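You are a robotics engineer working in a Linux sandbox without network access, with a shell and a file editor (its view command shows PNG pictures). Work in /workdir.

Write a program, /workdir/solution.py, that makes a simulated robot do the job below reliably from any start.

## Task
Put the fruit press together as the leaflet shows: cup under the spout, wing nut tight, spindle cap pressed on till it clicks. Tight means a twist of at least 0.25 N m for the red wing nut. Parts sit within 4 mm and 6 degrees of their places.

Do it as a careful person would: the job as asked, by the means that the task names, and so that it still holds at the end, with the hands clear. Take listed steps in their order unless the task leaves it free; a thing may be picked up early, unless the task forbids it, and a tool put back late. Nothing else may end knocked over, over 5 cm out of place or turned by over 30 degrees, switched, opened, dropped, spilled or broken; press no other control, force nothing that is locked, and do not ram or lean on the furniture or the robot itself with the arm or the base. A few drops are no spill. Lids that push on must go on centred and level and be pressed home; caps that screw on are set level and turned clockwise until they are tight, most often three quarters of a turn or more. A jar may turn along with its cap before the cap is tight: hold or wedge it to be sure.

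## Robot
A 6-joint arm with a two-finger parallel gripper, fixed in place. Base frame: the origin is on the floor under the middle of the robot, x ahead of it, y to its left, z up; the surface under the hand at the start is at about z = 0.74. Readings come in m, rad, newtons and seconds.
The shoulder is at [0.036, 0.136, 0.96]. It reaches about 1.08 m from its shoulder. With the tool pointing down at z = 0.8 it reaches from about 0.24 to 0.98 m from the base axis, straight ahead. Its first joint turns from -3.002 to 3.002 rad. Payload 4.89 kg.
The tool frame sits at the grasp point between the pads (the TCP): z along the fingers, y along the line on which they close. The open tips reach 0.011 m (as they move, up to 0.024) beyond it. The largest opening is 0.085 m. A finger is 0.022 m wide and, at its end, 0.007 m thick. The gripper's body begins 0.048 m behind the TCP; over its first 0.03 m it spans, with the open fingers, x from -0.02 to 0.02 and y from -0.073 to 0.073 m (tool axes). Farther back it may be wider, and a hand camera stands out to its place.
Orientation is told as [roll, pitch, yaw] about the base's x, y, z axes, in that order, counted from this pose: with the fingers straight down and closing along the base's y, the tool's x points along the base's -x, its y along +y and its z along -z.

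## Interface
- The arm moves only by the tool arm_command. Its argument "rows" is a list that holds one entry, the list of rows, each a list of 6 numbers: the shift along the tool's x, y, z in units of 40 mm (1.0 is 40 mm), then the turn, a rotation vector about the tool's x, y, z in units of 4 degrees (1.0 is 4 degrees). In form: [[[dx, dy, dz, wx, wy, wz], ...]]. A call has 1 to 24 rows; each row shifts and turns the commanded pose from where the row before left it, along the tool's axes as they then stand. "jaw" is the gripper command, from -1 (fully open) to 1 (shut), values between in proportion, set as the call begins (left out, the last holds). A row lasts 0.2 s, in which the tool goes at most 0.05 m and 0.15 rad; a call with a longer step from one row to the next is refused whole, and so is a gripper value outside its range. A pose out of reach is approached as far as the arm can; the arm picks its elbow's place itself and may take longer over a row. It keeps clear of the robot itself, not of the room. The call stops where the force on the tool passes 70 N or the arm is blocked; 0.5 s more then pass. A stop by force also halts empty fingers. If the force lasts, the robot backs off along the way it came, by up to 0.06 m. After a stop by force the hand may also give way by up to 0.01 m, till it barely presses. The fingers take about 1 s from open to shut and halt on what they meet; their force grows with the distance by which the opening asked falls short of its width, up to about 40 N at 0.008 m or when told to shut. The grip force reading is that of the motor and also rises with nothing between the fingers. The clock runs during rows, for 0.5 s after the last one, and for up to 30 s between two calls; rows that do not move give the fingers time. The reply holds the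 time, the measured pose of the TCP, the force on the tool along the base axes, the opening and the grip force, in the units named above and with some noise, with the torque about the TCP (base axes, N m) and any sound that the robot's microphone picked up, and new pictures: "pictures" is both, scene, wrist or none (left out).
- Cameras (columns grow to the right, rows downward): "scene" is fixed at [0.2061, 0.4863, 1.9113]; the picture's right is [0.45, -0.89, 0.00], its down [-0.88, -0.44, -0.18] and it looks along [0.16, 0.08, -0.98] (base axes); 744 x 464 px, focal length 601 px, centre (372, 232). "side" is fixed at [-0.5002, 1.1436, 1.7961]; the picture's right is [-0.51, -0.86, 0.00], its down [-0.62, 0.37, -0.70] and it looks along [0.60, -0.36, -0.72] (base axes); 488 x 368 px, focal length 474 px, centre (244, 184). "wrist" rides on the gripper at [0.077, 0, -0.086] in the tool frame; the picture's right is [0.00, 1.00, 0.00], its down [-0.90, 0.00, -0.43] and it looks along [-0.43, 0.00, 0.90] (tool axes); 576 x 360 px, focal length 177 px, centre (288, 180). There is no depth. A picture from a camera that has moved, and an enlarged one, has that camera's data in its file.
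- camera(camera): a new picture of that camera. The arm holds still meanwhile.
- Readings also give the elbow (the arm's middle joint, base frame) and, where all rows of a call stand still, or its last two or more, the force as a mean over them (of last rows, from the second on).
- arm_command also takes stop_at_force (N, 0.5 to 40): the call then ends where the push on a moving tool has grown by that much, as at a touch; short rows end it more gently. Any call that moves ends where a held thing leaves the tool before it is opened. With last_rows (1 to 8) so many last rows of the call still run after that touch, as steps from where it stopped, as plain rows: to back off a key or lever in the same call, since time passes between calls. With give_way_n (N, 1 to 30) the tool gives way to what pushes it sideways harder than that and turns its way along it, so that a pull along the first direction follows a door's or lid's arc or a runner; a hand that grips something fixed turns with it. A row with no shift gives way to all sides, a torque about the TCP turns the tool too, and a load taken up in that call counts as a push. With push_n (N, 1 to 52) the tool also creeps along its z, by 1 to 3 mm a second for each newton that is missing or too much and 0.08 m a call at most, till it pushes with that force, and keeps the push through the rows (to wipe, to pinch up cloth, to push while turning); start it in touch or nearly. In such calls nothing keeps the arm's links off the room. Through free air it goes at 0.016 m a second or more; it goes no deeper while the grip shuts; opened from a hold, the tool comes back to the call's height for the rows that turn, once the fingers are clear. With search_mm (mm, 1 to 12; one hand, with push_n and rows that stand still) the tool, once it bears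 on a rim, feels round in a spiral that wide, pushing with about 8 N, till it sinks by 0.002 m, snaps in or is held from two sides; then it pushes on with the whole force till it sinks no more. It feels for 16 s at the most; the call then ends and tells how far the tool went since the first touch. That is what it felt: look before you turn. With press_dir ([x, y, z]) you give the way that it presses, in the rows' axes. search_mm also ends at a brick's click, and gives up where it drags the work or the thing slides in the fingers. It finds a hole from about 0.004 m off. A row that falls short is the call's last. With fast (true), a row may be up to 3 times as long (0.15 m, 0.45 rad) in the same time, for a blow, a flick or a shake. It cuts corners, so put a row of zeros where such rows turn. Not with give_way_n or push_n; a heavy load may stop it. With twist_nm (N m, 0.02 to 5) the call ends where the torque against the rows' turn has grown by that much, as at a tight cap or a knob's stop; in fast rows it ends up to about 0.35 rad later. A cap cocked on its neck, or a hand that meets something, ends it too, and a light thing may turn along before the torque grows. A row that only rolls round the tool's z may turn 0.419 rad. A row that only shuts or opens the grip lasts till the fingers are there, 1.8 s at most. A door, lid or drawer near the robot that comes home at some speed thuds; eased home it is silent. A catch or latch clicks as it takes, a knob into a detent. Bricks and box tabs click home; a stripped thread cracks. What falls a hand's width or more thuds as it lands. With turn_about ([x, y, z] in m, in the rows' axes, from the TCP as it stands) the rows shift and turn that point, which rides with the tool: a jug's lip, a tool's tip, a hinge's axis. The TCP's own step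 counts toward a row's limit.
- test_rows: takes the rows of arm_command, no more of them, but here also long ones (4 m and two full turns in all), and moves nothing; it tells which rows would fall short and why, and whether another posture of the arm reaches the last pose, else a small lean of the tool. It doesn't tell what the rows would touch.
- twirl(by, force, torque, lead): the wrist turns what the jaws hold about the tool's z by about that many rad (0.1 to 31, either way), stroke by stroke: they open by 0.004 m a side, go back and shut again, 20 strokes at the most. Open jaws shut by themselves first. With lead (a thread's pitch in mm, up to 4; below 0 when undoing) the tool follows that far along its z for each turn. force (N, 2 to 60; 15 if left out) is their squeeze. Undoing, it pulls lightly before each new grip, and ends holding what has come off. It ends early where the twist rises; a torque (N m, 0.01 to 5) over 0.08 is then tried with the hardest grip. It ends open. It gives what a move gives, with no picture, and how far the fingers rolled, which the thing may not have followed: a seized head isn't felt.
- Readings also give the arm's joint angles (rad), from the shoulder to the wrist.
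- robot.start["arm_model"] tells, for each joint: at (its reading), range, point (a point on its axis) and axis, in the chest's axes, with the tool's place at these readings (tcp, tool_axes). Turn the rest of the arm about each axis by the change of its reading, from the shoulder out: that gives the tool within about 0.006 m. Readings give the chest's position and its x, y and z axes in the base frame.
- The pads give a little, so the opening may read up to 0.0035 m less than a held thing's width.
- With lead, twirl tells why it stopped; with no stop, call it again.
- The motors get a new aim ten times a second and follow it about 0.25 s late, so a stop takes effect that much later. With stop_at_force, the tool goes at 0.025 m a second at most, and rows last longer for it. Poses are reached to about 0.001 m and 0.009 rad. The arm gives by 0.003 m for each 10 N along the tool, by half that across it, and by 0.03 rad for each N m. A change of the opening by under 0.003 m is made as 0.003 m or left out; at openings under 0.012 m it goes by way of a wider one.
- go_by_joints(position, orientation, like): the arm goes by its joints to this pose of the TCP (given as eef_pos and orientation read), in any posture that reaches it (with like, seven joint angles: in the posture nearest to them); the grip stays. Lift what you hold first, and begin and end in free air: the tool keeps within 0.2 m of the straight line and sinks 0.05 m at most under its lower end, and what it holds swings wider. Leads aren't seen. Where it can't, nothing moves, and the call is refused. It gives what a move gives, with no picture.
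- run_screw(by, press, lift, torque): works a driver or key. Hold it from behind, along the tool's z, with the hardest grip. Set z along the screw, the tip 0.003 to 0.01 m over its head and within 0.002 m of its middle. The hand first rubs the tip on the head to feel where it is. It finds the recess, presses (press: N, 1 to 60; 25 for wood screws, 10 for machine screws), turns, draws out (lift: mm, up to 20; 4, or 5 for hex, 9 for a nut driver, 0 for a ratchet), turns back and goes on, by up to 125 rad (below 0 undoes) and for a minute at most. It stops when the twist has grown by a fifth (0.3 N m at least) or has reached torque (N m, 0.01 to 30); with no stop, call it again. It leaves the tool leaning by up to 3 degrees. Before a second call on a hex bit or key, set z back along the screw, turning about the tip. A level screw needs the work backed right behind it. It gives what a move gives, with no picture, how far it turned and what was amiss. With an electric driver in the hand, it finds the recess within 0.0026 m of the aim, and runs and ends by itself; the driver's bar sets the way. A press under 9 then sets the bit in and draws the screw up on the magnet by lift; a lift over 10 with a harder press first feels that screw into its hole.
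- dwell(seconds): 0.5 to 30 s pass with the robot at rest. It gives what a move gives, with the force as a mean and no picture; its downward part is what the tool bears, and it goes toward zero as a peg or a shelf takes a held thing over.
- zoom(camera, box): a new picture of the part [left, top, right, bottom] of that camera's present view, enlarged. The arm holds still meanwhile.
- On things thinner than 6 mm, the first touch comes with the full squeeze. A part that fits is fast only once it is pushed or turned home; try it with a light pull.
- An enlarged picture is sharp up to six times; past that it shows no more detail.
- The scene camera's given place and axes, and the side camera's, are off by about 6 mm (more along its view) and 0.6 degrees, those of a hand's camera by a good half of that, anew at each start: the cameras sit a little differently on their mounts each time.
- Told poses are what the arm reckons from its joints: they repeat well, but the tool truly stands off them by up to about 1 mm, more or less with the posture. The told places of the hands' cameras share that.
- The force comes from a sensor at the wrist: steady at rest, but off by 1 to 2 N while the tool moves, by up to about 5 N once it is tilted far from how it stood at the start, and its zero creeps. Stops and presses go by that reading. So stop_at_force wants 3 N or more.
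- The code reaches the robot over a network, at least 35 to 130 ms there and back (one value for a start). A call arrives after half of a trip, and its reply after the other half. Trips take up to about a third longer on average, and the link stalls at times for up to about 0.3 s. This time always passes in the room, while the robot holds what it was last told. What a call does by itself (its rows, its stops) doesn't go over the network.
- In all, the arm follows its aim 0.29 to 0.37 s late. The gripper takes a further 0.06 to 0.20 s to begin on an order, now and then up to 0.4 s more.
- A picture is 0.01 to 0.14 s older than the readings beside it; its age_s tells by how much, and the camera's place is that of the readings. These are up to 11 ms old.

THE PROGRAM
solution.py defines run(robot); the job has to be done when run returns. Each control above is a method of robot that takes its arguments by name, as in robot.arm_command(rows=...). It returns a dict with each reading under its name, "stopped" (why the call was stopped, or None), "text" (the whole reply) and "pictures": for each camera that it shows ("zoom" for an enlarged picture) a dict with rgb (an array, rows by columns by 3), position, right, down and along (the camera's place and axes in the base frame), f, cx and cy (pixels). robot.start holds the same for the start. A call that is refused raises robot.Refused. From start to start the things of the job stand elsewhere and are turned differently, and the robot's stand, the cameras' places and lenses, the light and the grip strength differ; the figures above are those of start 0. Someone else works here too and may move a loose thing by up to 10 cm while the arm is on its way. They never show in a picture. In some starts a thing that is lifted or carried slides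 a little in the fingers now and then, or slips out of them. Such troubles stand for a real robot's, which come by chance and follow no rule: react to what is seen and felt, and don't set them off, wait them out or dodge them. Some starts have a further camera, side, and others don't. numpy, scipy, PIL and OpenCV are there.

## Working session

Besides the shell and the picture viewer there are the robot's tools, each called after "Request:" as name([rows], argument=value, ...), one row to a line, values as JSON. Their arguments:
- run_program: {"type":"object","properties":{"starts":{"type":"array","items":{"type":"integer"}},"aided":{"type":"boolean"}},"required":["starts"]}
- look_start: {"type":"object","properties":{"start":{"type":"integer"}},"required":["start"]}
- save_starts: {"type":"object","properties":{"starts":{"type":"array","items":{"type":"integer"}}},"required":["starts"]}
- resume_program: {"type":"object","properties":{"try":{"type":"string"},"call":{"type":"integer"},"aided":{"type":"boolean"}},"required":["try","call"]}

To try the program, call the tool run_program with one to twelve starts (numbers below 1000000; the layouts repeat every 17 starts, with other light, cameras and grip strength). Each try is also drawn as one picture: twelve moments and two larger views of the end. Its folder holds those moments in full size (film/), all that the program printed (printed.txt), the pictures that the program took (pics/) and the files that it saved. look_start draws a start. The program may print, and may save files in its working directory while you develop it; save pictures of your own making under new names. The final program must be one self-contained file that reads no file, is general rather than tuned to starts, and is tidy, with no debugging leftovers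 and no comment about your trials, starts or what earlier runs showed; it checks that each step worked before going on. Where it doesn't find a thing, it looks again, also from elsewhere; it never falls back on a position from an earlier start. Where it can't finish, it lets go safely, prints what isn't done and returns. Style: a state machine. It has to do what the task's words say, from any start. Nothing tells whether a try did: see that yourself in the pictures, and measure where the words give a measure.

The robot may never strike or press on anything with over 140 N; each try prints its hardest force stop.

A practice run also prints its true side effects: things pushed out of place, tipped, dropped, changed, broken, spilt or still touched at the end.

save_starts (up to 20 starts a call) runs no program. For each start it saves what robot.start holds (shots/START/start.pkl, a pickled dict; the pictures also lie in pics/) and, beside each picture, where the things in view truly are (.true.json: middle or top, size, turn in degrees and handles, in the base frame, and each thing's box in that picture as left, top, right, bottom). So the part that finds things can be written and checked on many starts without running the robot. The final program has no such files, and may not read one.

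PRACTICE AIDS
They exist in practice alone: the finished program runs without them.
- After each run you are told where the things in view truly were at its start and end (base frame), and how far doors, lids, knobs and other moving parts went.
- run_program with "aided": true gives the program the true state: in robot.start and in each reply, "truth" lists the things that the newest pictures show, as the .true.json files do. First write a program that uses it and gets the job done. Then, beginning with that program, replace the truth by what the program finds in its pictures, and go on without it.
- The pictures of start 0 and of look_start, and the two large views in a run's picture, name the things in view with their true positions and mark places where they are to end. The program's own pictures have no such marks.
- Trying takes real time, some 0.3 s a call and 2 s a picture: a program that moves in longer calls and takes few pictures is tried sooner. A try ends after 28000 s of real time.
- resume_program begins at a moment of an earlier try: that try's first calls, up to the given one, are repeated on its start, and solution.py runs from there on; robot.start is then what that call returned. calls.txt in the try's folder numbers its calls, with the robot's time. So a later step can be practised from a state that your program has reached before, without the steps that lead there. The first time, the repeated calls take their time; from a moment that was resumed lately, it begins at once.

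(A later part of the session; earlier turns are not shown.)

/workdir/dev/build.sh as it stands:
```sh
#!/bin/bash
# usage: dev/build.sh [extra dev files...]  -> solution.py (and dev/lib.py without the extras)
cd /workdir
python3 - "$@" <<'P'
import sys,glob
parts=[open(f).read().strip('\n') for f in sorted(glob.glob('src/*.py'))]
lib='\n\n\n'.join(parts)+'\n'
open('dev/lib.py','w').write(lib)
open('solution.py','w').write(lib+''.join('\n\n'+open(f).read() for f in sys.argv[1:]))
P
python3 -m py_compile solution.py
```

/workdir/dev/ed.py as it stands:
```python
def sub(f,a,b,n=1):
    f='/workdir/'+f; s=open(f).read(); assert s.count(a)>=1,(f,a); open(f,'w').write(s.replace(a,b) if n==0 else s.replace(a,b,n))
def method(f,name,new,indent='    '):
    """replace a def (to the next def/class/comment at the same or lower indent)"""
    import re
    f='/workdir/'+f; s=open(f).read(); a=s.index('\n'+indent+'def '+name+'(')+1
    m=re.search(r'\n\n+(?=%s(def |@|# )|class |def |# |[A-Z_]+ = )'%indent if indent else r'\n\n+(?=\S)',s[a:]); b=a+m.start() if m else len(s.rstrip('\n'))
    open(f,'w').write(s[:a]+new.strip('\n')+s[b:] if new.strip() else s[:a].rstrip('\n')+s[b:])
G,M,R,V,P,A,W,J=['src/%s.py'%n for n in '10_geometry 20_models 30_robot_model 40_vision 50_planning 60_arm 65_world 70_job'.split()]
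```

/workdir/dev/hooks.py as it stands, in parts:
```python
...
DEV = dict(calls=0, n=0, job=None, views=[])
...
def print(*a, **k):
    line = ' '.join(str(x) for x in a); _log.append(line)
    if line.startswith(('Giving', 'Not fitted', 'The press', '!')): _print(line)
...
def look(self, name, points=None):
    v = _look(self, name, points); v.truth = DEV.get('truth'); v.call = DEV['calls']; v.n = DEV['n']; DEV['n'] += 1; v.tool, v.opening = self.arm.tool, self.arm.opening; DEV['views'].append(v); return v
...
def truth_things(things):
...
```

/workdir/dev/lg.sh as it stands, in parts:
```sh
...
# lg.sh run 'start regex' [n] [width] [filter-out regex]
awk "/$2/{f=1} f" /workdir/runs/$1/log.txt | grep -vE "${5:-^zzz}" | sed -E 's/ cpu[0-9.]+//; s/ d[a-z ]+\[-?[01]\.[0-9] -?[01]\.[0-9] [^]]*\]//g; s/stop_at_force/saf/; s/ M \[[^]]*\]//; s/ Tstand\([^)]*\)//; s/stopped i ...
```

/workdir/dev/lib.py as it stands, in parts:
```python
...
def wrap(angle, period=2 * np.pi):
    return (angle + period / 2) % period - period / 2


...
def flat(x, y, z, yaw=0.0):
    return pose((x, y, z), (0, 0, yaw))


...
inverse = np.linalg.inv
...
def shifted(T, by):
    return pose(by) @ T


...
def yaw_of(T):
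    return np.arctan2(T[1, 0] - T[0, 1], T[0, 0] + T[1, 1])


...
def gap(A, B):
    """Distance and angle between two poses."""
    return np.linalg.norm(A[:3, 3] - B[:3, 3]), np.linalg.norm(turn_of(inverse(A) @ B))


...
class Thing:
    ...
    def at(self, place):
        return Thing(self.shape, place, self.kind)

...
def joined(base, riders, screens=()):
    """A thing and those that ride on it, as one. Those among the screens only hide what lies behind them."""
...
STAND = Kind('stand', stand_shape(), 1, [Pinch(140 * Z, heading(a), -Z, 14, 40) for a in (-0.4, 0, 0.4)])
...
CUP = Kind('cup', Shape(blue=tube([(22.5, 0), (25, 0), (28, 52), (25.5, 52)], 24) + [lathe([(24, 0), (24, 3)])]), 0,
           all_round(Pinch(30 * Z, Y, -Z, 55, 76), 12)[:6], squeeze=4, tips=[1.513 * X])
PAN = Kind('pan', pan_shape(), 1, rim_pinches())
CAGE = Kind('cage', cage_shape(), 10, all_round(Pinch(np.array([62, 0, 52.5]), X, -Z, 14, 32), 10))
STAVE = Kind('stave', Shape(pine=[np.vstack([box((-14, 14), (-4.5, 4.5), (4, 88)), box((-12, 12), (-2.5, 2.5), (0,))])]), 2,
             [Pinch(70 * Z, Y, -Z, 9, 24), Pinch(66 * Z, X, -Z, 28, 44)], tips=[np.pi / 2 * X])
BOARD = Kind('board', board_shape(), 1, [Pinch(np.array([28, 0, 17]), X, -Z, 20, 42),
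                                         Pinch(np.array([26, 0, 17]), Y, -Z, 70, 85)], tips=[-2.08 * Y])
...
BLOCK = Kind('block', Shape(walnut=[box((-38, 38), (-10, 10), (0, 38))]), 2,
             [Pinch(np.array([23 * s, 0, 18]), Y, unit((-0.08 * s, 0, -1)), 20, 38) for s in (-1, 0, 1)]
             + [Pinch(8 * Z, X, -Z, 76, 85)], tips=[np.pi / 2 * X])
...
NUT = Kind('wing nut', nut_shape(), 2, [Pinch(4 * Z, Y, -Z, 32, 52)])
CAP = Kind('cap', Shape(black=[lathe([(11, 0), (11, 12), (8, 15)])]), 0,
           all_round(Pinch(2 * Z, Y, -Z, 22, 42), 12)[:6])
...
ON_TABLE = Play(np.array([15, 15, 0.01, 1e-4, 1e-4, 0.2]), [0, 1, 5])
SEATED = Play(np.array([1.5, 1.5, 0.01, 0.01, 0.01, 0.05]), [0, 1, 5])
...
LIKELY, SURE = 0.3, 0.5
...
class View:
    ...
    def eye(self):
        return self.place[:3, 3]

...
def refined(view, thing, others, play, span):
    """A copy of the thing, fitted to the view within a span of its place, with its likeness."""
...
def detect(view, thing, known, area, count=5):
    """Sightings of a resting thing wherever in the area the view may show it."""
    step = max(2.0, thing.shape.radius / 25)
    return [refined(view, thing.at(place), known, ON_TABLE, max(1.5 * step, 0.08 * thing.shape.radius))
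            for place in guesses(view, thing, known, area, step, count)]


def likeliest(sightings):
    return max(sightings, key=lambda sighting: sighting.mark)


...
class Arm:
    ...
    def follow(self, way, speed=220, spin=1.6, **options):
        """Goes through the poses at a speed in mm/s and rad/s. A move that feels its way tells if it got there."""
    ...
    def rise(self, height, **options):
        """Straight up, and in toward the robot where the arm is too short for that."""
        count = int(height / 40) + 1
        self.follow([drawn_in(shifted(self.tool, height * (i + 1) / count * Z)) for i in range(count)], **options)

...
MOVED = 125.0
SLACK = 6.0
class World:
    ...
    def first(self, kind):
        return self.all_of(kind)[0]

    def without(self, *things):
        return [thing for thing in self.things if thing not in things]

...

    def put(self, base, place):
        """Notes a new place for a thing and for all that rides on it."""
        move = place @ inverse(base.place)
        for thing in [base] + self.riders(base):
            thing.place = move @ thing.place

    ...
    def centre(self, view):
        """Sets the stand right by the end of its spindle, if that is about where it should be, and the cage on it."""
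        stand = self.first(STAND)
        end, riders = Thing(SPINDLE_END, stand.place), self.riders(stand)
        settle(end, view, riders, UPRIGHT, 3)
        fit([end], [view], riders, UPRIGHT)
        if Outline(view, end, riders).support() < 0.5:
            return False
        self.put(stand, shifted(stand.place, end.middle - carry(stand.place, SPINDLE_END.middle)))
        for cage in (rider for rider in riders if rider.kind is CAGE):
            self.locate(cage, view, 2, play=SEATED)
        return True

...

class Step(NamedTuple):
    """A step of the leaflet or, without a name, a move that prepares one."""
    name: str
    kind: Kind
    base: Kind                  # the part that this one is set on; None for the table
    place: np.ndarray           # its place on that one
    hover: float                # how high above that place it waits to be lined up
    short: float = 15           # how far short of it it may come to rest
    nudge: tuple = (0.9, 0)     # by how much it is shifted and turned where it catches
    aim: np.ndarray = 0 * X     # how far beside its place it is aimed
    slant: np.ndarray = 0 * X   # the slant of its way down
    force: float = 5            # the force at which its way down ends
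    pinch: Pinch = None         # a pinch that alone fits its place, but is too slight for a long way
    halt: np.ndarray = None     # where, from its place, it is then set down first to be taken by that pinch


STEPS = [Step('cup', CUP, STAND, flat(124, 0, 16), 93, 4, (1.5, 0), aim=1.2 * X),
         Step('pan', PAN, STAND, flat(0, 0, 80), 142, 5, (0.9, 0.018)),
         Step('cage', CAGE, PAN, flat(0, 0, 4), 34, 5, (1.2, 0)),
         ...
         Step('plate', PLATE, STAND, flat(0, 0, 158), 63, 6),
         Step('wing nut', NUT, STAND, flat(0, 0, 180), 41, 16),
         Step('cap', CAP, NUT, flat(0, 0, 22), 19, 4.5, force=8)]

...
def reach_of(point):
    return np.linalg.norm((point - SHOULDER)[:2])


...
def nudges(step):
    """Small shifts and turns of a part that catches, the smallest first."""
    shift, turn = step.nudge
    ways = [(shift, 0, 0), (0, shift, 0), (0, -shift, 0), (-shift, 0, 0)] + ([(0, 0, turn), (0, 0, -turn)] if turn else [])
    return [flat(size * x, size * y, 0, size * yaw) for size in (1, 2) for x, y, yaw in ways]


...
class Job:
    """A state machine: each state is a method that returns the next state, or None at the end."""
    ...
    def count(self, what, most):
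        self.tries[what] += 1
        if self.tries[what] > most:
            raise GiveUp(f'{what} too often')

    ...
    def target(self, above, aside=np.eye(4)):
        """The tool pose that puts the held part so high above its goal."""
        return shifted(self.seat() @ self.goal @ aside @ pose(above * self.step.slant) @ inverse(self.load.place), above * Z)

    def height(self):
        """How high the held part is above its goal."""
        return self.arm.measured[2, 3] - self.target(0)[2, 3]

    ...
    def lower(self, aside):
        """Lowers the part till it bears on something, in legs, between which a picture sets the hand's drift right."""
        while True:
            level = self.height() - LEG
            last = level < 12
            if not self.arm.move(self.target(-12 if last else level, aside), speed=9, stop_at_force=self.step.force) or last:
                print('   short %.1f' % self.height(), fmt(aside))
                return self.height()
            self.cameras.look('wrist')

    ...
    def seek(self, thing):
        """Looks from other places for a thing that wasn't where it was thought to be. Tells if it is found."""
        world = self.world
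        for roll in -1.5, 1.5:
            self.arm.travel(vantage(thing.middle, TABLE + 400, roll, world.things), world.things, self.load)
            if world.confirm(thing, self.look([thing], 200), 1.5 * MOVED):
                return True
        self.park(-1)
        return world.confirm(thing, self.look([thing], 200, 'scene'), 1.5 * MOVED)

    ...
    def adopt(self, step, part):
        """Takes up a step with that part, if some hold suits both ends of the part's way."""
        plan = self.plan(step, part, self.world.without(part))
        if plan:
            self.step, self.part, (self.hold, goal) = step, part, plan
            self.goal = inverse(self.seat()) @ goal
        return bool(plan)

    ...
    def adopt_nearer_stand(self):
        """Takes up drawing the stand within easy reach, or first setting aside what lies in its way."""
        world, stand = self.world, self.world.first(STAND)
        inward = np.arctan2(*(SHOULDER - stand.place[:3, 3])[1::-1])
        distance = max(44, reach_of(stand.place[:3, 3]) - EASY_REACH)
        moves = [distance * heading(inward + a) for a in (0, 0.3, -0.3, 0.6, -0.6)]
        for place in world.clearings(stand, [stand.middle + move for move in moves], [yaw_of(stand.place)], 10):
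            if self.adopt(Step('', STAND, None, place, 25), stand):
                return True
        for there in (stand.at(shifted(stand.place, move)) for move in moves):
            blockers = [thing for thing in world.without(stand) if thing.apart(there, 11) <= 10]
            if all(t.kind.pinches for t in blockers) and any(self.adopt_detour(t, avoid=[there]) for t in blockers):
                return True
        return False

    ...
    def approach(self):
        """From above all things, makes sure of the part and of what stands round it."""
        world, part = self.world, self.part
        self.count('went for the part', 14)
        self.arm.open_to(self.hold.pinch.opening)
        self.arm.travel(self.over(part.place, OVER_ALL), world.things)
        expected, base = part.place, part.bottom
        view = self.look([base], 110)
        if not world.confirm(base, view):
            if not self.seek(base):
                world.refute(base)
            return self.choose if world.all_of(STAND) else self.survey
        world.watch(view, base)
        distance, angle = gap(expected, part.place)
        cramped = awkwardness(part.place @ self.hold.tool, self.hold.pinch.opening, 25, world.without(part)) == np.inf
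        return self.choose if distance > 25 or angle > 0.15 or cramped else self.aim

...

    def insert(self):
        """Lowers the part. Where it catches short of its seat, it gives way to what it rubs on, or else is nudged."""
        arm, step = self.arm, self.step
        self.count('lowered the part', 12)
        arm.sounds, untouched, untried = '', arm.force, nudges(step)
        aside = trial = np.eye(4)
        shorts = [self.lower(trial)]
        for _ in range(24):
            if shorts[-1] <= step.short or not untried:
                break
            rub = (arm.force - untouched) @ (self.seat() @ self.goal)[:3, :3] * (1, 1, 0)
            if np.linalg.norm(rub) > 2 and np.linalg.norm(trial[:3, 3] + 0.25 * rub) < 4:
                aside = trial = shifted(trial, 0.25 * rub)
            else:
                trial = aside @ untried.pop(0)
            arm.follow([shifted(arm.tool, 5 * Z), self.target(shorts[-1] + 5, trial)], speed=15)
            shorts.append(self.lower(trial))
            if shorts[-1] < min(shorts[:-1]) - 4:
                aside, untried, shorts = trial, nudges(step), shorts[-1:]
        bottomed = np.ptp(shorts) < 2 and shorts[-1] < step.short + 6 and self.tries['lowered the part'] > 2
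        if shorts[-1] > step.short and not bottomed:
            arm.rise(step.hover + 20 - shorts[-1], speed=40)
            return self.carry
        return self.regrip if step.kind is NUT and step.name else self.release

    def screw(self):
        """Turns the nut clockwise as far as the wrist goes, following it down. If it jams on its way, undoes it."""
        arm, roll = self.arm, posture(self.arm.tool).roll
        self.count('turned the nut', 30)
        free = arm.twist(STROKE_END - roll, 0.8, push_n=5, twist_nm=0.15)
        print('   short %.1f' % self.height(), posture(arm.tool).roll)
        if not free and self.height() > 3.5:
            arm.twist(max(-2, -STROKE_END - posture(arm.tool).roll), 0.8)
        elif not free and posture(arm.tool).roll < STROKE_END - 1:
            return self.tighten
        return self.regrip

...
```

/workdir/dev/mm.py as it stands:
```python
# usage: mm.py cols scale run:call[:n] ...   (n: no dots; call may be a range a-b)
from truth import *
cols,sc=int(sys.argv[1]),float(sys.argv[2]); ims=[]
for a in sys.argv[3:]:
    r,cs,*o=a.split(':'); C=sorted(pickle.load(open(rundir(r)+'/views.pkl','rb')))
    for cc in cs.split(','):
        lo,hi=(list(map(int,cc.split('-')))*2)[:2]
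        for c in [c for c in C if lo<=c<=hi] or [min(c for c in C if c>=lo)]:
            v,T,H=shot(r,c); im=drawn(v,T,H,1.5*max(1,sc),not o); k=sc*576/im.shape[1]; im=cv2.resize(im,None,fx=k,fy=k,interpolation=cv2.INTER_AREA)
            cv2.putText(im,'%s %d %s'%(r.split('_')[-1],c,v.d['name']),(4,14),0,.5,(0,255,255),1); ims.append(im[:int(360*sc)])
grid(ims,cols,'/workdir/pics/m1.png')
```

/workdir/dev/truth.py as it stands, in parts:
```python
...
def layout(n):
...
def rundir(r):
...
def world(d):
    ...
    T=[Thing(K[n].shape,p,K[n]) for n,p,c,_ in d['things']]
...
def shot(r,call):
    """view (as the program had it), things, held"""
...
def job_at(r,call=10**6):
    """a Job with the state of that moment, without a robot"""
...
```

```bash
cd /workdir && for s in 104 106 108 109; do echo == $s; awk '/^board . ALIGN/{p=1} /^board . RELEASE/{p=0} p' runs/019_start$s/log.txt | sed -E 's/stop_at_force=5.00//; s/stopped in row//; s/cpu[0-9.]+//; s/ Tstand\([^)]*\)//' | cut -c1-170; done
```

```text
== 104
board 1 ALIGN #358-360  slide[0.7 0.2 0.8 | -0.5 -0.3 -0.8] Tcage(-0.6 0.4 -0.2 0 t0) Tpan(-2.0 -0.3 -0.2 1 t0) Tboard(-1.1 -1.4 0.8 1 t0)
board 1 ALIGN #360-362  slide[0.0 0.2 0.0 | 0.4 -0.0 0.2] Tcage(-0.6 0.4 -0.2 0 t0) Tpan(-2.0 -0.3 -0.2 1 t0) Tboard(-1.1 -1.4 -0.2 1 t0)
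   #363 t728.4  z205.3 F [0.6, -0.3, -0.4] M [0.06, 0.07, 0.01] w18.8/32N 
   #365 t733.7  z167.7 F [0.5, -0.9, 0.0] M [0.12, 0.06, 0.01] w18.8/32N 
   #367 t737.9  z144.1 F [0.7, -0.3, 0.6] M [0.09, 0.03, 0.01] w18.8/32N  18: touch STOP
   short -3.3 [0.0 0.0 0.0 | 0.0 0.0 0.0]
board 1 INSERT #362-367  Tcage(-0.6 0.4 -0.2 0 t0) Tpan(-2.0 -0.3 -0.2 1 t0) Tboard(-0.9 -0.8 0.5 1 t0)
   #368 t739.0 jaw=0.46 z144.1 F [0.4, -0.3, 0.9] M [0.05, 0.03, 0.0] w22.8/0N 
board 2 ALIGN #404-406  slide[0.5 0.3 1.2 | -0.3 0.0 -0.2] Tcage(-1.0 -0.4 -0.2 1 t0) Tpan(-2.2 0.0 -0.2 1 t0)
board 2 ALIGN #406-408  slide[0.0 0.1 -0.1 | 0.0 0.0 -0.1] Tcage(-1.0 -0.4 -0.2 1 t0) Tpan(-2.2 0.0 -0.2 1 t0)
   #409 t815.2  z205.7 F [0.6, -0.3, 0.3] M [0.05, 0.07, 0.0] w18.8/32N 
   #411 t820.6  z168.6 F [0.4, 0.0, 0.0] M [0.0, 0.06, 0.01] w18.8/32N 
   #413 t823.1  z157.0 F [1.1, -0.5, 0.2] M [0.06, 0.21, -0.01] w18.8/31N  10: touch STOP
   short 9.5 [0.0 0.0 0.0 | 0.0 0.0 0.0]
   #415 t826.3  z157.9 F [0.6, -0.6, 0.6] M [0.07, 0.03, 0.0] w18.8/32N  6: touch STOP
   short 10.4 [0.9 0.0 0.0 | 0.0 0.0 0.0]
   #417 t829.6  z157.1 F [0.6, -0.2, 0.7] M [0.02, 0.06, 0.02] w18.8/32N  7: touch STOP
   short 9.6 [0.0 0.9 0.0 | 0.0 0.0 0.0]
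   #419 t834.2  z144.8 F [0.8, -0.6, 0.8] M [0.06, 0.12, 0.01] w18.8/32N  13: touch STOP
   short -2.7 [0.0 -0.9 0.0 | 0.0 0.0 0.0]
board 2 INSERT #408-419  Tcage(-1.0 0.6 -0.2 1 t0) Tpan(-2.2 0.0 -0.2 1 t0) Tboard(-2.7 1.8 1.1 -179 t0)
   #420 t835.5 jaw=0.46 z144.8 F [0.9, -0.5, 0.4] M [0.07, 0.13, 0.0] w22.8/0N 
== 106
board 1 ALIGN #319-321  slide[-0.2 -0.0 1.1 | 0.3 0.2 0.3] Tcage(0.4 -0.4 0.1 1 t0) Tpan(1.3 -0.4 0.0 -0 t0) Tboard(0.5 -1.5 2.0 -0 t1)
board 1 ALIGN #321-323  slide[0.1 -0.2 0.3 | -0.4 -0.0 0.3] Tcage(0.4 -0.4 0.1 1 t0) Tpan(1.3 -0.4 0.0 -0 t0) Tboard(-0.5 -0.5 1.0 -0 t1)
   #324 t660.9  z209.7 F [0.0, -0.5, -0.4] M [0.09, 0.03, 0.0] w18.8/20N  23: touch STOP
   short 61.7 [0.0 0.0 0.0 | 0.0 0.0 0.0]
   #326 t664.1  z210.0 F [-0.2, -0.6, 0.4] M [0.08, -0.06, 0.0] w18.8/21N  6: touch STOP
   short 62.0 [0.9 0.0 0.0 | 0.0 0.0 0.0]
   #328 t667.3  z210.5 F [0.3, -0.4, 0.3] M [0.06, 0.03, -0.01] w18.8/20N  6: touch STOP
   short 62.5 [0.0 0.9 0.0 | 0.0 0.0 0.0]
   #330 t674.1  z177.6 F [0.1, -0.4, -0.6] M [0.07, 0.02, 0.0] w18.8/21N 
   #332 t679.4  z144.7 F [0.7, -0.1, 0.8] M [0.05, 0.09, 0.01] w18.8/21N  23: touch STOP
   short -3.3 [0.0 -0.9 0.0 | 0.0 0.0 0.0]
board 1 INSERT #323-332  Tcage(0.4 0.6 0.1 1 t0) Tpan(1.3 -0.4 0.0 -0 t0) Tboard(0.4 -0.0 0.7 -0 t0)
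   #333 t681.3 jaw=0.46 z144.7 F [0.2, 0.4, 0.0] M [-0.04, 0.03, 0.01] w23.2/0N 
board 2 ALIGN #368-370  slide[-0.1 -0.1 1.3 | -0.0 0.6 0.1] Tcage(0.5 1.0 0.1 0 t0) Tpan(1.4 0.4 0.0 -0 t0)
board 2 ALIGN #370-372  slide[0.2 -0.2 -0.0 | -0.2 -0.2 -0.1] Tcage(0.5 1.0 0.1 0 t0) Tpan(1.4 0.4 0.0 -0 t0)
   #373 t754.8  z206.5 F [-0.5, -0.9, -1.2] M [0.13, -0.08, 0.01] w18.8/19N 
   #375 t760.1  z168.8 F [-0.6, -0.2, -1.0] M [0.04, -0.07, 0.01] w18.8/18N 
   #377 t762.7  z158.4 F [-0.5, -0.5, 0.0] M [0.12, -0.1, 0.0] w18.8/19N  10: touch STOP
   short 10.5 [0.0 0.0 0.0 | 0.0 0.0 0.0]
   #379 t767.7  z144.7 F [-1.0, -0.3, 0.4] M [0.14, -0.15, 0.0] w18.8/18N  14: touch STOP
   short -3.2 [0.9 0.0 0.0 | 0.0 0.0 0.0]
board 2 INSERT #372-379  Tcage(0.5 0.0 0.1 0 t0) Tpan(1.4 0.4 0.0 -0 t0) Tboard(2.0 3.2 0.7 180 t0)
   #380 t768.9 jaw=0.46 z144.6 F [-0.7, -0.7, -0.4] M [0.11, -0.09, 0.01] w23.2/0N 
== 108
board 1 ALIGN #347-349  slide[0.5 -0.1 1.3 | -0.3 -0.5 0.1] Tcage(1.3 -0.8 -0.0 -0 t0) Tpan(0.6 -1.0 -0.0 -1 t0)
board 1 ALIGN #349-351  slide[-0.3 0.1 0.1 | 0.1 0.5 -0.1] Tcage(1.3 -0.8 -0.0 -0 t0) Tpan(0.6 -1.0 -0.0 -1 t0)
   #352 t695.6  z206.9 F [0.6, 0.4, -0.6] M [-0.05, 0.08, 0.01] w18.6/44N 
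   #354 t700.9  z168.7 F [0.5, 1.1, -1.1] M [-0.15, 0.07, 0.01] w18.6/43N 
   #356 t703.5  z157.9 F [0.2, 0.7, -1.7] M [0.03, 0.04, 0.01] w18.6/44N  10: touch STOP
   short 9.9 [0.0 0.0 0.0 | 0.0 0.0 0.0]
   #358 t706.6  z158.4 F [-0.2, 0.1, -0.2] M [0.01, 0.01, 0.01] w18.6/44N  6: touch STOP
   short 10.4 [0.9 0.0 0.0 | 0.0 0.0 0.0]
   #360 t710.0  z157.9 F [0.1, 0.7, -0.7] M [-0.06, 0.04, 0.02] w18.6/44N  7: touch STOP
   short 9.9 [0.0 0.9 0.0 | 0.0 0.0 0.0]
   #362 t713.1  z158.6 F [-0.1, 0.6, 0.3] M [-0.09, 0.01, 0.02] w18.6/43N  6: touch STOP
   short 10.6 [0.0 -0.9 0.0 | 0.0 0.0 0.0]
   #364 t717.2  z150.4 F [0.6, -0.1, -0.5] M [0.01, 0.08, 0.01] w18.6/44N  11: touch STOP
   short 2.4 [-0.9 0.0 0.0 | 0.0 0.0 0.0]
   #366 t721.1  z144.5 F [0.2, 0.2, -0.2] M [-0.04, 0.08, 0.01] w18.6/44N  9: touch STOP
   short -3.5 [0.0 0.0 0.0 | 0.0 0.0 0.0]
board 1 INSERT #351-366  Tcage(1.3 0.2 -0.0 -0 t0) Tpan(0.6 -1.0 -0.0 -1 t0)
   #367 t722.2 jaw=0.46 z144.5 F [0.0, 0.6, -0.4] M [-0.08, -0.01, 0.0] w22.8/0N 
board 2 ALIGN #397-399  slide[0.4 0.1 1.5 | -0.2 0.4 -0.2] Tcage(0.3 -0.1 -0.0 0 t0) Tpan(0.4 -0.6 -0.0 -1 t0) Tboard(1.6 -0.6 -0.0 0 t0)
board 2 ALIGN #399-401  slide[-0.3 0.0 0.2 | 0.1 0.3 0.0] Tcage(0.3 -0.1 -0.0 0 t0) Tpan(0.4 -0.6 -0.0 -1 t0) Tboard(0.6 0.4 1.0 0 t0)
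   #402 t784.0  z206.2 F [0.7, -0.3, -1.3] M [0.05, 0.1, 0.02] w18.6/43N 
   #404 t789.3  z168.8 F [0.6, 0.4, -1.3] M [-0.06, 0.08, 0.02] w18.6/43N 
   #406 t791.9  z157.9 F [0.1, 0.2, 0.0] M [-0.04, 0.07, 0.03] w18.6/43N  10: touch STOP
   short 9.6 [0.0 0.0 0.0 | 0.0 0.0 0.0]
   #408 t795.0  z158.2 F [-0.1, -0.3, -0.1] M [0.01, -0.04, 0.01] w18.6/44N  6: touch STOP
   short 9.9 [0.9 0.0 0.0 | 0.0 0.0 0.0]
   #410 t799.7  z144.5 F [0.1, 0.7, 0.7] M [-0.11, 0.06, 0.02] w18.6/44N  13: touch STOP
   short -3.8 [0.0 0.9 0.0 | 0.0 0.0 0.0]
board 2 INSERT #401-410  Tcage(0.3 -1.1 -0.0 0 t0) Tpan(0.4 -0.6 -0.0 -1 t0) Tboard(-0.2 -0.7 0.2 0 t0)
   #411 t800.8 jaw=0.46 z144.5 F [0.1, 0.3, 0.3] M [-0.04, 0.02, 0.02] w22.8/0N 
== 109
board 1 ALIGN #322-324  slide[-0.3 -0.3 0.2 | 0.2 0.3 0.7] Tcage(-0.4 -0.5 -0.2 -1 t0) Tpan(-1.0 -0.7 -0.2 -1 t0)
board 1 ALIGN #324-326  slide[-0.1 -0.3 0.1 | -0.2 0.0 -0.1] Tcage(-0.4 -0.5 -0.2 -1 t0) Tpan(-1.0 -0.7 -0.2 -1 t0)
   #327 t661.3  z204.9 F [0.4, -0.6, -0.8] M [0.08, 0.06, 0.02] w18.7/22N 
   #329 t666.6  z167.4 F [1.1, -0.4, -0.5] M [0.05, 0.17, 0.01] w18.7/22N 
   #331 t669.7  z150.9 F [1.8, -0.7, 0.1] M [-0.02, 0.06, 0.01] w18.7/22N  13: touch STOP
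   short 2.3 [0.0 0.0 0.0 | 0.0 0.0 0.0]
   #333 t673.7  z145.4 F [0.6, 0.6, 0.2] M [-0.04, 0.1, 0.02] w18.7/22N  10: touch STOP
   short -3.2 [0.9 0.0 0.0 | 0.0 0.0 0.0]
board 1 INSERT #326-333  Tcage(-0.4 0.5 -0.2 -1 t0) Tpan(-1.0 -0.7 -0.2 -1 t0)
   #334 t675.5 jaw=0.46 z145.3 F [0.7, 0.4, 0.5] M [-0.06, 0.1, 0.02] w23.0/0N 
```

```bash
cd /workdir && grep -n -m3 -A1 '^board 2 APPROACH' runs/019_start102/log.txt | cut -c1-200; grep -h 'dstand' runs/019_start104/log.txt runs/017_start0/log.txt | head -3 | cut -c1-200; cd dev && python3 mm.py 2 1.3 019_start107:290,295 019_start102:445 019_start103:316
```

```text
378:board 2 APPROACH #442-445 cpu2.5 stand:0.42,0.40,0.40,0.37 wing nut:0.74 cap:0.46,0.45,0.43,0.26 dstand[-0.9 3.9 0.0 | 0.9 -1.3 178.4] dwing nut[-0.1 0.1 -0.0 | 0.0 0.0 -0.0] dcap[0.2 -0.2 -0.0 | 
379-board 2 CHOOSE #445-445 cpu0.0 pitch -0 tip [20.5  0.  34.3] roll -1.3/-1.2
--
381:board 2 APPROACH #445-448 cpu3.1 stand:0.44,0.41,0.23,0.23 wing nut:0.77 cap:0.40,0.38,0.38,0.19 dstand[-0.2 3.0 0.0 | -0.9 1.3 -178.1] dwing nut[0.1 -0.1 -0.0 | 0.0 -0.0 0.1] dcap[0.1 0.1 -0.0 | 
382-board 2 CHOOSE #448-448 cpu0.1 pitch -0 tip [20.5  0.  34.3] roll -1.2/-1.3
--
384:board 2 APPROACH #448-451 cpu2.9 stand:0.53,0.41,0.41,0.39 wing nut:0.76 cap:0.61 dstand[-1.3 1.8 0.0 | 0.9 -1.3 178.8] dwing nut[-0.1 0.2 -0.0 | 0.0 -0.0 -0.2] dcap[-0.1 0.1 -0.0 | -0.0 0.0 -0.0]
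385-board 2 CHOOSE #451-451 cpu0.1 pitch -0 tip [20.5  0.  34.3] roll -1.3/-1.2
cup ALIGN #51-53 cpu1.1 stand:0.36 dstand[0.1 -0.5 -0.2 | -0.1 -0.3 0.1] slide[0.1 0.5 0.3 | -0.0 -0.4 0.0] Tstand(-1.6 -0.7 -0.2 1 t0) Tcup(0.1 0.4 0.4 -0 t0)
pan CARRY #71-74 cpu0.2 dstand[0.8 -0.3 -0.0 | 0.0 -0.0 -0.0] Tstand(-1.2 -1.5 -0.2 1 t0) Tpan(-1.7 -0.2 11.8 1 t2)
^board CARRY #340-343 cpu0.3 cage:0.51 dstand[0.0 -0.0 -0.0 | 0.0 -0.0 0.0] dcage[0.8 -1.4 0.0 | -0.2 -0.2 0.4] Tstand(-1.2 -1.5 -0.2 1 t0) Tcage(-1.6 -0.6 -0.2 0 t0) Tpan(-2.0 -0.3 -0.2 1 t0) Tboard(
```

View /workdir/pics/m1.png

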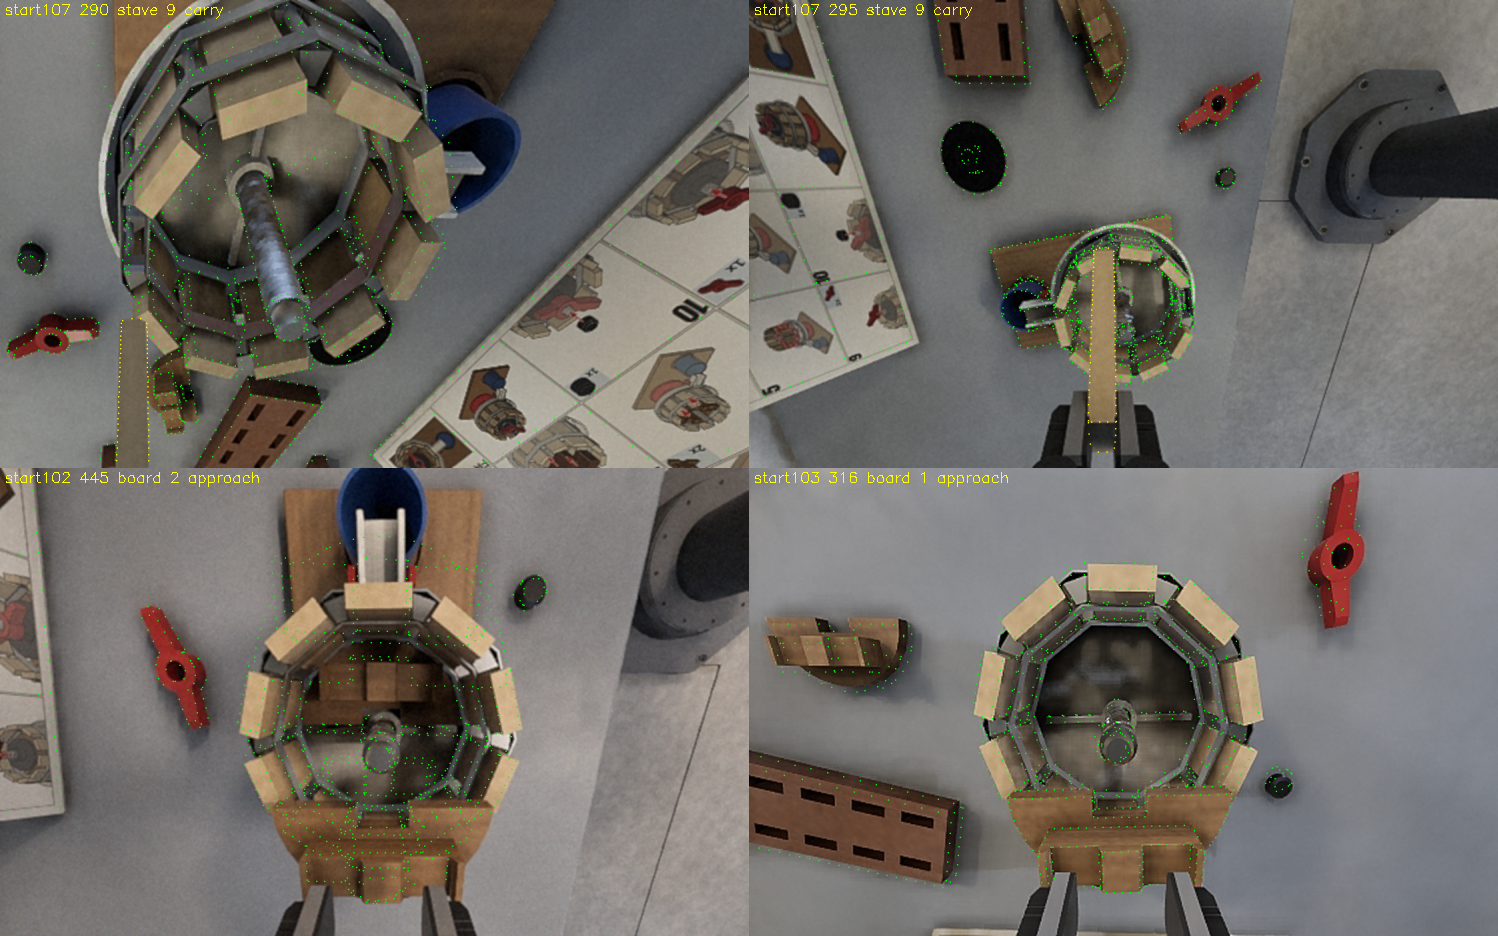

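```bash
cd /workdir/dev && cat > _e.py <<'EOF'
from ed import *
method(W,'locate','''
    def sight(self, thing, view, span, radius=0, play=ON_TABLE):
        """The likeliest sighting of a thing within a span of its place and, with a radius, farther off.

        Its own staves count as part of it. Other riders may sit a little off, so they only hide it."""
        riders = self.riders(thing)
        loose = [rider for rider in riders if rider.kind is not STAVE or rider.carrier is not thing]
        own, others = joined(thing, riders, loose), self.without(thing, *riders)
        near = [refined(view, own.at(own.place @ start), others, play, span) for start in play.starts]
        far = detect(view, joined(thing, riders), others, (own.middle, radius), 4) if radius else []
        if loose:
            far = [refined(view, own.at(seen.place), others, play, 3) for _, seen in far if gap(seen.place, thing.place)[0] > 15]
        return likeliest(near + far)

    def locate(self, thing, view, span, radius=0, play=ON_TABLE):
        """Sets right the place of a thing and its riders, and tells if the view shows it."""
        mark, seen = self.sight(thing, view, span, radius, play)
        if mark > LIKELY:
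            self.put(thing, seen.place)
        return mark > LIKELY
''')
method(W,'confirm','''
    def find(self, thing, view, radius):
        """Finds a thing in a wide view, at its place or moved. The stand's place is known better than such a view tells."""
        mark, seen = self.sight(thing, view, 12)
        if mark < SURE:
            mark, seen = self.sight(thing, view, 12, radius)
        unmoved = thing.kind is STAND and np.linalg.norm(thing.at(seen.place).corners - thing.corners, axis=1).max() < SLACK
        if mark > LIKELY and not unmoved:
            self.put(thing, seen.place)
        return mark > LIKELY

    def confirm(self, thing, view):
        """Makes sure of a thing in passing. A cage hides the stand that bears it, and so has to vouch for it."""
        for cage in self.cages_on(thing):
            return self.sight(cage, view, 3, play=SEATED).mark > LIKELY
        return self.find(thing, view, MOVED)
''')
sub(W,'''    def put(self, base''','''    def cages_on(self, base):
        return [rider for rider in self.riders(base) if rider.kind is CAGE]

    def put(self, base''')
sub(W,"for cage in (rider for rider in riders if rider.kind is CAGE):","for cage in self.cages_on(stand):")
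sub(W,'''        for cage in self.cages_on(thing):
            return self.sight(cage, view, 3, play=SEATED).mark > LIKELY
        return self.find(thing, view, MOVED)''','''        cages = self.cages_on(thing)
        return self.sight(cages[0], view, 3, play=SEATED).mark > LIKELY if cages else self.find(thing, view, MOVED)''')
sub(J,"if world.confirm(thing, self.look([thing], 200), 1.5 * MOVED):","if world.find(thing, self.look([thing], 200), 1.5 * MOVED):")
sub(J,"return world.confirm(thing, self.look([thing], 200, 'scene'), 1.5 * MOVED)","return world.find(thing, self.look([thing], 200, 'scene'), 1.5 * MOVED)")
sub(J,'''        expected, base = part.place, part.bottom
''','''        expected, base = part.place, part.bottom
        if base.kind is STAND and part.carrier:
            return self.aim
''')
sub(J,"    force: float = 5            # the force at which its way down ends\n","    feel: dict = GENTLY         # how the hand feels its way down\n")
sub(J,'''class Step(NamedTuple):''','''GENTLY, FIRMLY = dict(stop_at_force=5), dict(stop_at_force=8)
YIELDING = dict(FIRMLY, give_way_n=1.5)


class Step(NamedTuple):''')
sub(J,"Step('pan', PAN, STAND, flat(0, 0, 80), 142, 5, (0.9, 0.018)),","Step('pan', PAN, STAND, flat(0, 0, 80), 142, 10, (0.9, 0.018), feel=YIELDING),")
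sub(J,'''         Step('wing nut', NUT, STAND, flat(0, 0, 180), 41, 16),
         Step('cap', CAP, NUT, flat(0, 0, 22), 19, 4.5, force=8)]''','''         Step('wing nut', NUT, STAND, flat(0, 0, 182.5), 39, 13.5),
         Step('cap', CAP, STAND, flat(0, 0, 202.5), 20, 4.5, feel=FIRMLY)]''')
sub(J,"speed=9, stop_at_force=self.step.force) or last:","speed=9, **self.step.feel) or last:")
sub(J,"self.adopt(Step('', STAND, None, place, 25), stand)","self.adopt(Step('', STAND, None, place, 25, 50, feel=FIRMLY), stand)")
method(J,'insert','''
    def insert(self):
        """Lowers the part. Where it catches short of its seat, it is nudged one way after the other."""
        arm, step = self.arm, self.step
        self.count('lowered the part', 12)
        arm.sounds, aside, untried = '', np.eye(4), nudges(step)
        shorts = [self.lower(aside)]
        for _ in range(24):
            if shorts[-1] <= step.short or not untried:
                break
            trial = aside @ untried.pop(0)
            arm.follow([shifted(arm.tool, 5 * Z), self.target(shorts[-1] + 5, trial)], speed=15)
            shorts.append(self.lower(trial))
            if shorts[-1] < min(shorts[:-1]) - 4:
                aside, untried, shorts = trial, nudges(step), shorts[-1:]
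        bottomed = np.ptp(shorts) < 2 and shorts[-1] < step.short + 6 and self.tries['lowered the part'] > 2
        if shorts[-1] > step.short and not bottomed:
            arm.rise(step.hover + 20 - shorts[-1], speed=40)
            return self.carry
        return self.regrip if step.kind is NUT and step.name else self.release
''')
sub(J,"if not free and self.height() > 3.5:","if not free and self.height() > 3:")
EOF
python3 _e.py && cat >> hooks.py <<'EOF'
def final_errors(truth):
    T = truth_things(truth); S = [P for k, P, d in T if k is STAND]
    if not S: return 'no stand'
    out = []; st = []
    for k, P, d in T:
        L = inverse(S[0]) @ P
        if k is STAVE:
            e = min(((np.linalg.norm((L - G)[:3, 3]), abs(np.degrees(wrap(yaw_of(L) - yaw_of(G), np.pi)))) for G in (flat(0, 0, 84, i * np.pi / 5) @ flat(62, 0, 0, np.pi / 2) for i in range(10))))
            st.append((*e, d['tilt']))
        elif k is not STAND:
            G = {CUP: flat(124, 0, 16), PAN: flat(0, 0, 80), CAGE: flat(0, 0, 84), BOARD: flat(0, 0, 84), BLOCK: flat(0, 20 * np.sign(L[1, 3]), 120)}[k]
            per = {CUP: 1e-3, PAN: 2 * np.pi, CAGE: np.pi / 5}.get(k, np.pi)
            out.append('%s %.1f/%.0f/%s' % (k.name, np.linalg.norm((L - G)[:3, 3]), np.degrees(wrap(yaw_of(L), per)), d['tilt']))
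    return ' '.join(out) + ' staves(%d) %s' % (len(st), st and '%.1f/%.0f/%.0f' % tuple(np.max(st, 0)))
_finish = Job.finish
def finish(self):
    r = _finish(self)
    if DEV.get('truth'):
        self.cameras.look('scene'); print('!' + final_errors(DEV['truth']))
    return r
Job.finish = finish
EOF
cd /workdir && dev/build.sh dev/hooks.py && python3 - <<'EOF'
import sys,pickle; sys.path.insert(0,'/workdir'); import solution as s
for r in (102,103,104,105,106,107,108,109):
    V=pickle.load(open(f'/workdir/runs/019_start{r}/views.pkl','rb')); print(r,s.final_errors(V[max(V)]['truth']))
EOF
```

```text
102 cup 2.0/0/0 pan 0.6/1/0 cage 0.4/1/0 board 1.9/0/0 block 629.6/10/0 staves(10) 2.1/1/0
103 cup 0.6/-0/0 pan 0.7/0/0 cage 0.9/-3/0 board 254.7/-2/0 block 389.6/-89/0 staves(10) 4.5/3/0
104 cup 1.5/-0/0 pan 1.0/0/0 cage 0.3/0/0 board 1.3/-0/0 block 1.1/1/0 staves(10) 1.0/0/0
105 cup 3.7/-0/0 pan 0.8/0/0 cage 0.5/-0/0 board 1.2/0/0 block 478.7/-21/0 staves(10) 1.8/0/0
106 cup 2.1/0/0 pan 1.6/0/0 cage 1.0/0/0 board 2.3/-0/0 block 2.1/0/0 staves(10) 1.6/1/0
107 cup 1.5/-0/0 pan 1.0/0/0 cage 1.5/1/0 board 580.2/61/0 block 464.1/-87/0 staves(10) 1.4/1/0
108 cup 0.8/-0/0 pan 1.5/1/0 cage 0.5/-0/0 board 1.4/0/0 block 0.9/0/0 staves(10) 0.8/0/0
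109 cup 2.0/-0/0 pan 1.5/0/0 cage 1.0/-2/0 board 91.2/-1/0 block 595.1/-11/0 staves(10) 3.1/2/0
```

```bash
cd /workdir/dev && cat > k1.py <<'EOF'
from truth import *
for r in range(102,110):
    r='019_start%d'%r; V=pickle.load(open(rundir(r)+'/views.pkl','rb')); out=[]
    for c,d in sorted(V.items()):
        if d['name'].startswith('stave') and d['name'].endswith('carry'):
            v,T,H=shot(r,c); j=job_at(r,c-1); v.screens+=H; w=j.world; cage=w.first(CAGE)
            m=w.sight(cage,v,3,play=SEATED).mark
            w.put(w.first(STAND),shifted(w.first(STAND).place,(25,20,0))); m2=w.sight(cage,v,3,play=SEATED).mark
            out.append('%.2f/%.2f'%(m,m2))
    print(r,*out)
EOF
python3 k1.py; python3 sim.py 'range(17)' '[None]' 2>&1 | cut -c1-200 | tail -20
```

```text
019_start102 0.43/0.15 0.44/0.16 0.46/0.11 0.42/0.12 0.47/0.14 0.47/0.10 0.47/0.11 0.52/0.09 0.49/0.09 0.50/0.09 0.50/0.08 0.49/0.08
019_start103 0.51/0.15 0.54/0.13 0.56/0.16 0.53/0.10 0.56/0.11 0.57/0.12 0.58/0.09 0.58/0.10 0.54/0.07 0.54/0.11
019_start104 0.45/0.15 0.46/0.13 0.47/0.12 0.42/0.12 0.50/0.12 0.50/0.08 0.51/0.08 0.50/0.10 0.53/0.09 0.50/0.08 0.52/0.07
019_start105 0.48/0.14 0.47/0.15 0.49/0.14 0.47/0.13 0.51/0.19 0.49/0.14 0.49/0.12 0.49/0.10 0.45/0.09 0.45/0.10 0.50/0.09 0.51/0.10 0.53/0.10 0.51/0.07 0.53/0.10
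019_start106 0.48/0.16 0.48/0.15 0.53/0.14 0.51/0.11 0.54/0.12 0.52/0.09 0.54/0.09 0.54/0.12 0.56/0.11 0.55/0.07
019_start107 0.46/0.13 0.51/0.13 0.49/0.13 0.50/0.11 0.52/0.13 0.50/0.11 0.49/0.09 0.48/0.09 0.48/0.08 0.51/0.08 0.35/0.06 0.36/0.09 0.48/0.08
019_start108 0.39/0.17 0.41/0.16 0.42/0.12 0.46/0.12 0.46/0.10 0.48/0.10 0.47/0.09 0.51/0.08 0.49/0.09 0.48/0.08 0.46/0.08
019_start109 0.46/0.14 0.46/0.15 0.48/0.15 0.49/0.12 0.46/0.12 0.53/0.13 0.53/0.09 0.54/0.07 0.51/0.08 0.54/0.09 0.52/0.08 0.51/0.09
0 None cup(17/17) pan L15(2/11) cage(25/1) ^board(22/18 w70) board(25/1) ^board(19/17) board(25/1) block(19/2) block(19/2) plate(11/9) wing (7/7) cap(4/2) ok cpu0
1 None cup(25/17) pan(2/10) cage(25/1) ^board(19/17) board(25/1) ^board(19/17) board(25/1) block(19/2) block(12/2) plate(11/9) wing (7/7) cap(4/2) ok cpu0
2 None cup(25/17) pan(2/14) cage(25/1) ^board(19/17) board(25/1) ^board(19/17) board(25/1) block(19/2) block(19/2) plate(11/9) wing (7/7) cap(4/2) ok cpu0
3 None ~stand(25/25) cup(25/17) pan(2/10) cage(25/1) stave L-15(25/4) ^board(19/17) board(25/1) ^board(22/18 w70) board(25/1) block(19/2) block(19/2) plate(11/9) wing (7/7) cap L-15(4/2) ok cpu0
4 None cup(25/17) pan(2/14) cage(25/1) ^board(19/17) board(25/1) ^board(19/17) board(25/1) block(19/2) block(19/2) plate(11/9) wing (7/7) cap(4/2) ok cpu0
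5 None cup(25/17) pan(1/14) cage(25/1) stave L-15(20/4) stave L-15(20/4) stave L-15(20/4) stave L-30(25/4) ^board(19/17) board(25/1) ^board(22/18 w70) board(25/1) block(19/2) ~block L30(11/9) block(15
6 None cup(25/17) pan(2/14) cage(25/1) ^board(19/17) board(25/1) ^board(22/18 w70) board(25/1) block(19/2) block(19/2) plate(11/9) wing (7/7) cap(4/2) ok cpu0
7 None cup(25/17) pan(2/14) cage(25/1) ^board(19/17) board(25/1) ^board L15(22/18 w70) board(25/1) block(19/2) block(19/2) plate(11/9) wing (7/7) cap(4/2) ok cpu0
8 None ~wing (7/4) ~stand(25/25) cup(25/17) pan(2/10) cage(25/1) ^board(19/17) board(25/1) ^board(22/18 w70) board(25/1) block(19/2) block(19/2) plate(11/9) wing (7/7) cap(4/2) ok cpu0
9 None cup(19/17) pan(2/14) cage(25/1) ^board(22/18 w70) board(25/1) ^board(19/17) board(25/1) block(19/2) block(19/2) plate(11/9) wing (7/7) cap(4/2) ok cpu0
10 None ~cap L-15(4/2) cup(25/17) pan(2/11) cage(25/1) ^board(22/18 w70) board(25/1) ^board(22/18 w70) board(25/1) block(19/2) block(19/2) plate(11/9) wing (7/7) cap(4/2) ok cpu0
11 None cup(25/17) pan(2/14) cage(25/1) ^board(22/18 w70) board(25/1) ^board(19/17) board(25/1) block(19/2) block(19/2) plate(11/9) wing (7/7) cap(4/2) ok cpu0
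12 None cup(25/17) pan(2/10) cage(25/1) ^board(22/18 w70) board(25/1) ^board L15(22/18 w70) board(25/1) block(19/2) block(19/2) plate(11/9) wing (7/7) cap(4/2) ok cpu0
13 None cup(23/17) pan(2/14) cage(25/1) ^board(22/18 w70) board(25/1) ^board L-30(22/17 w70) board(25/1) block(19/2) block(19/2) plate(11/9) wing (7/7) cap(4/2) ok cpu0
14 None ~wing (7/4) ~stand(25/25) cup(24/17) pan(2/11) cage(25/1) ^board(17/17) board(25/1) ~board L-45(15/17) ^board(22/18 w70) board(25/1) block(9/2) block(19/2) plate(11/9) wing (7/7) cap(4/2) ok c
15 None cup(25/17) pan(2/10) cage(25/1) ^board(19/17) board(25/1) ^board(22/18 w70) board(25/1) block(19/2) block(19/2) plate(11/9) wing (7/7) cap(4/2) ok cpu0
16 None cup(25/17) pan(2/10) cage(25/1) stave L-15(25/4) ^board(22/18 w70) board(25/1) ^board(19/17) board(25/1) block(19/2) block(19/2) plate(11/9) wing (7/7) cap(4/2) ok cpu0
```

```bash
cd /workdir/dev && python3 - <<'EOF'
from truth import *
print([(n,round(reach_of([T for k,T in layout(n) if k is STAND][0][:3,3]))) for n in range(17)])
EOF
cd /workdir; grep -l '~stand' runs/*/log.txt; nproc
```

```text
[(0, 750), (1, 735), (2, 727), (3, 830), (4, 650), (5, 769), (6, 776), (7, 704), (8, 836), (9, 717), (10, 743), (11, 728), (12, 736), (13, 727), (14, 854), (15, 793), (16, 782)]
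runs/019_start105/log.txt
2
```

```bash
cd /workdir && cat > dev/x_stand.py <<'EOF'
EASY_REACH = 770.0
DEV['stop'] = lambda job, name: job.step is not None and job.step.name == 'cup'
EOF
dev/build.sh dev/hooks.py dev/x_stand.py
```

```text
(no output)
```

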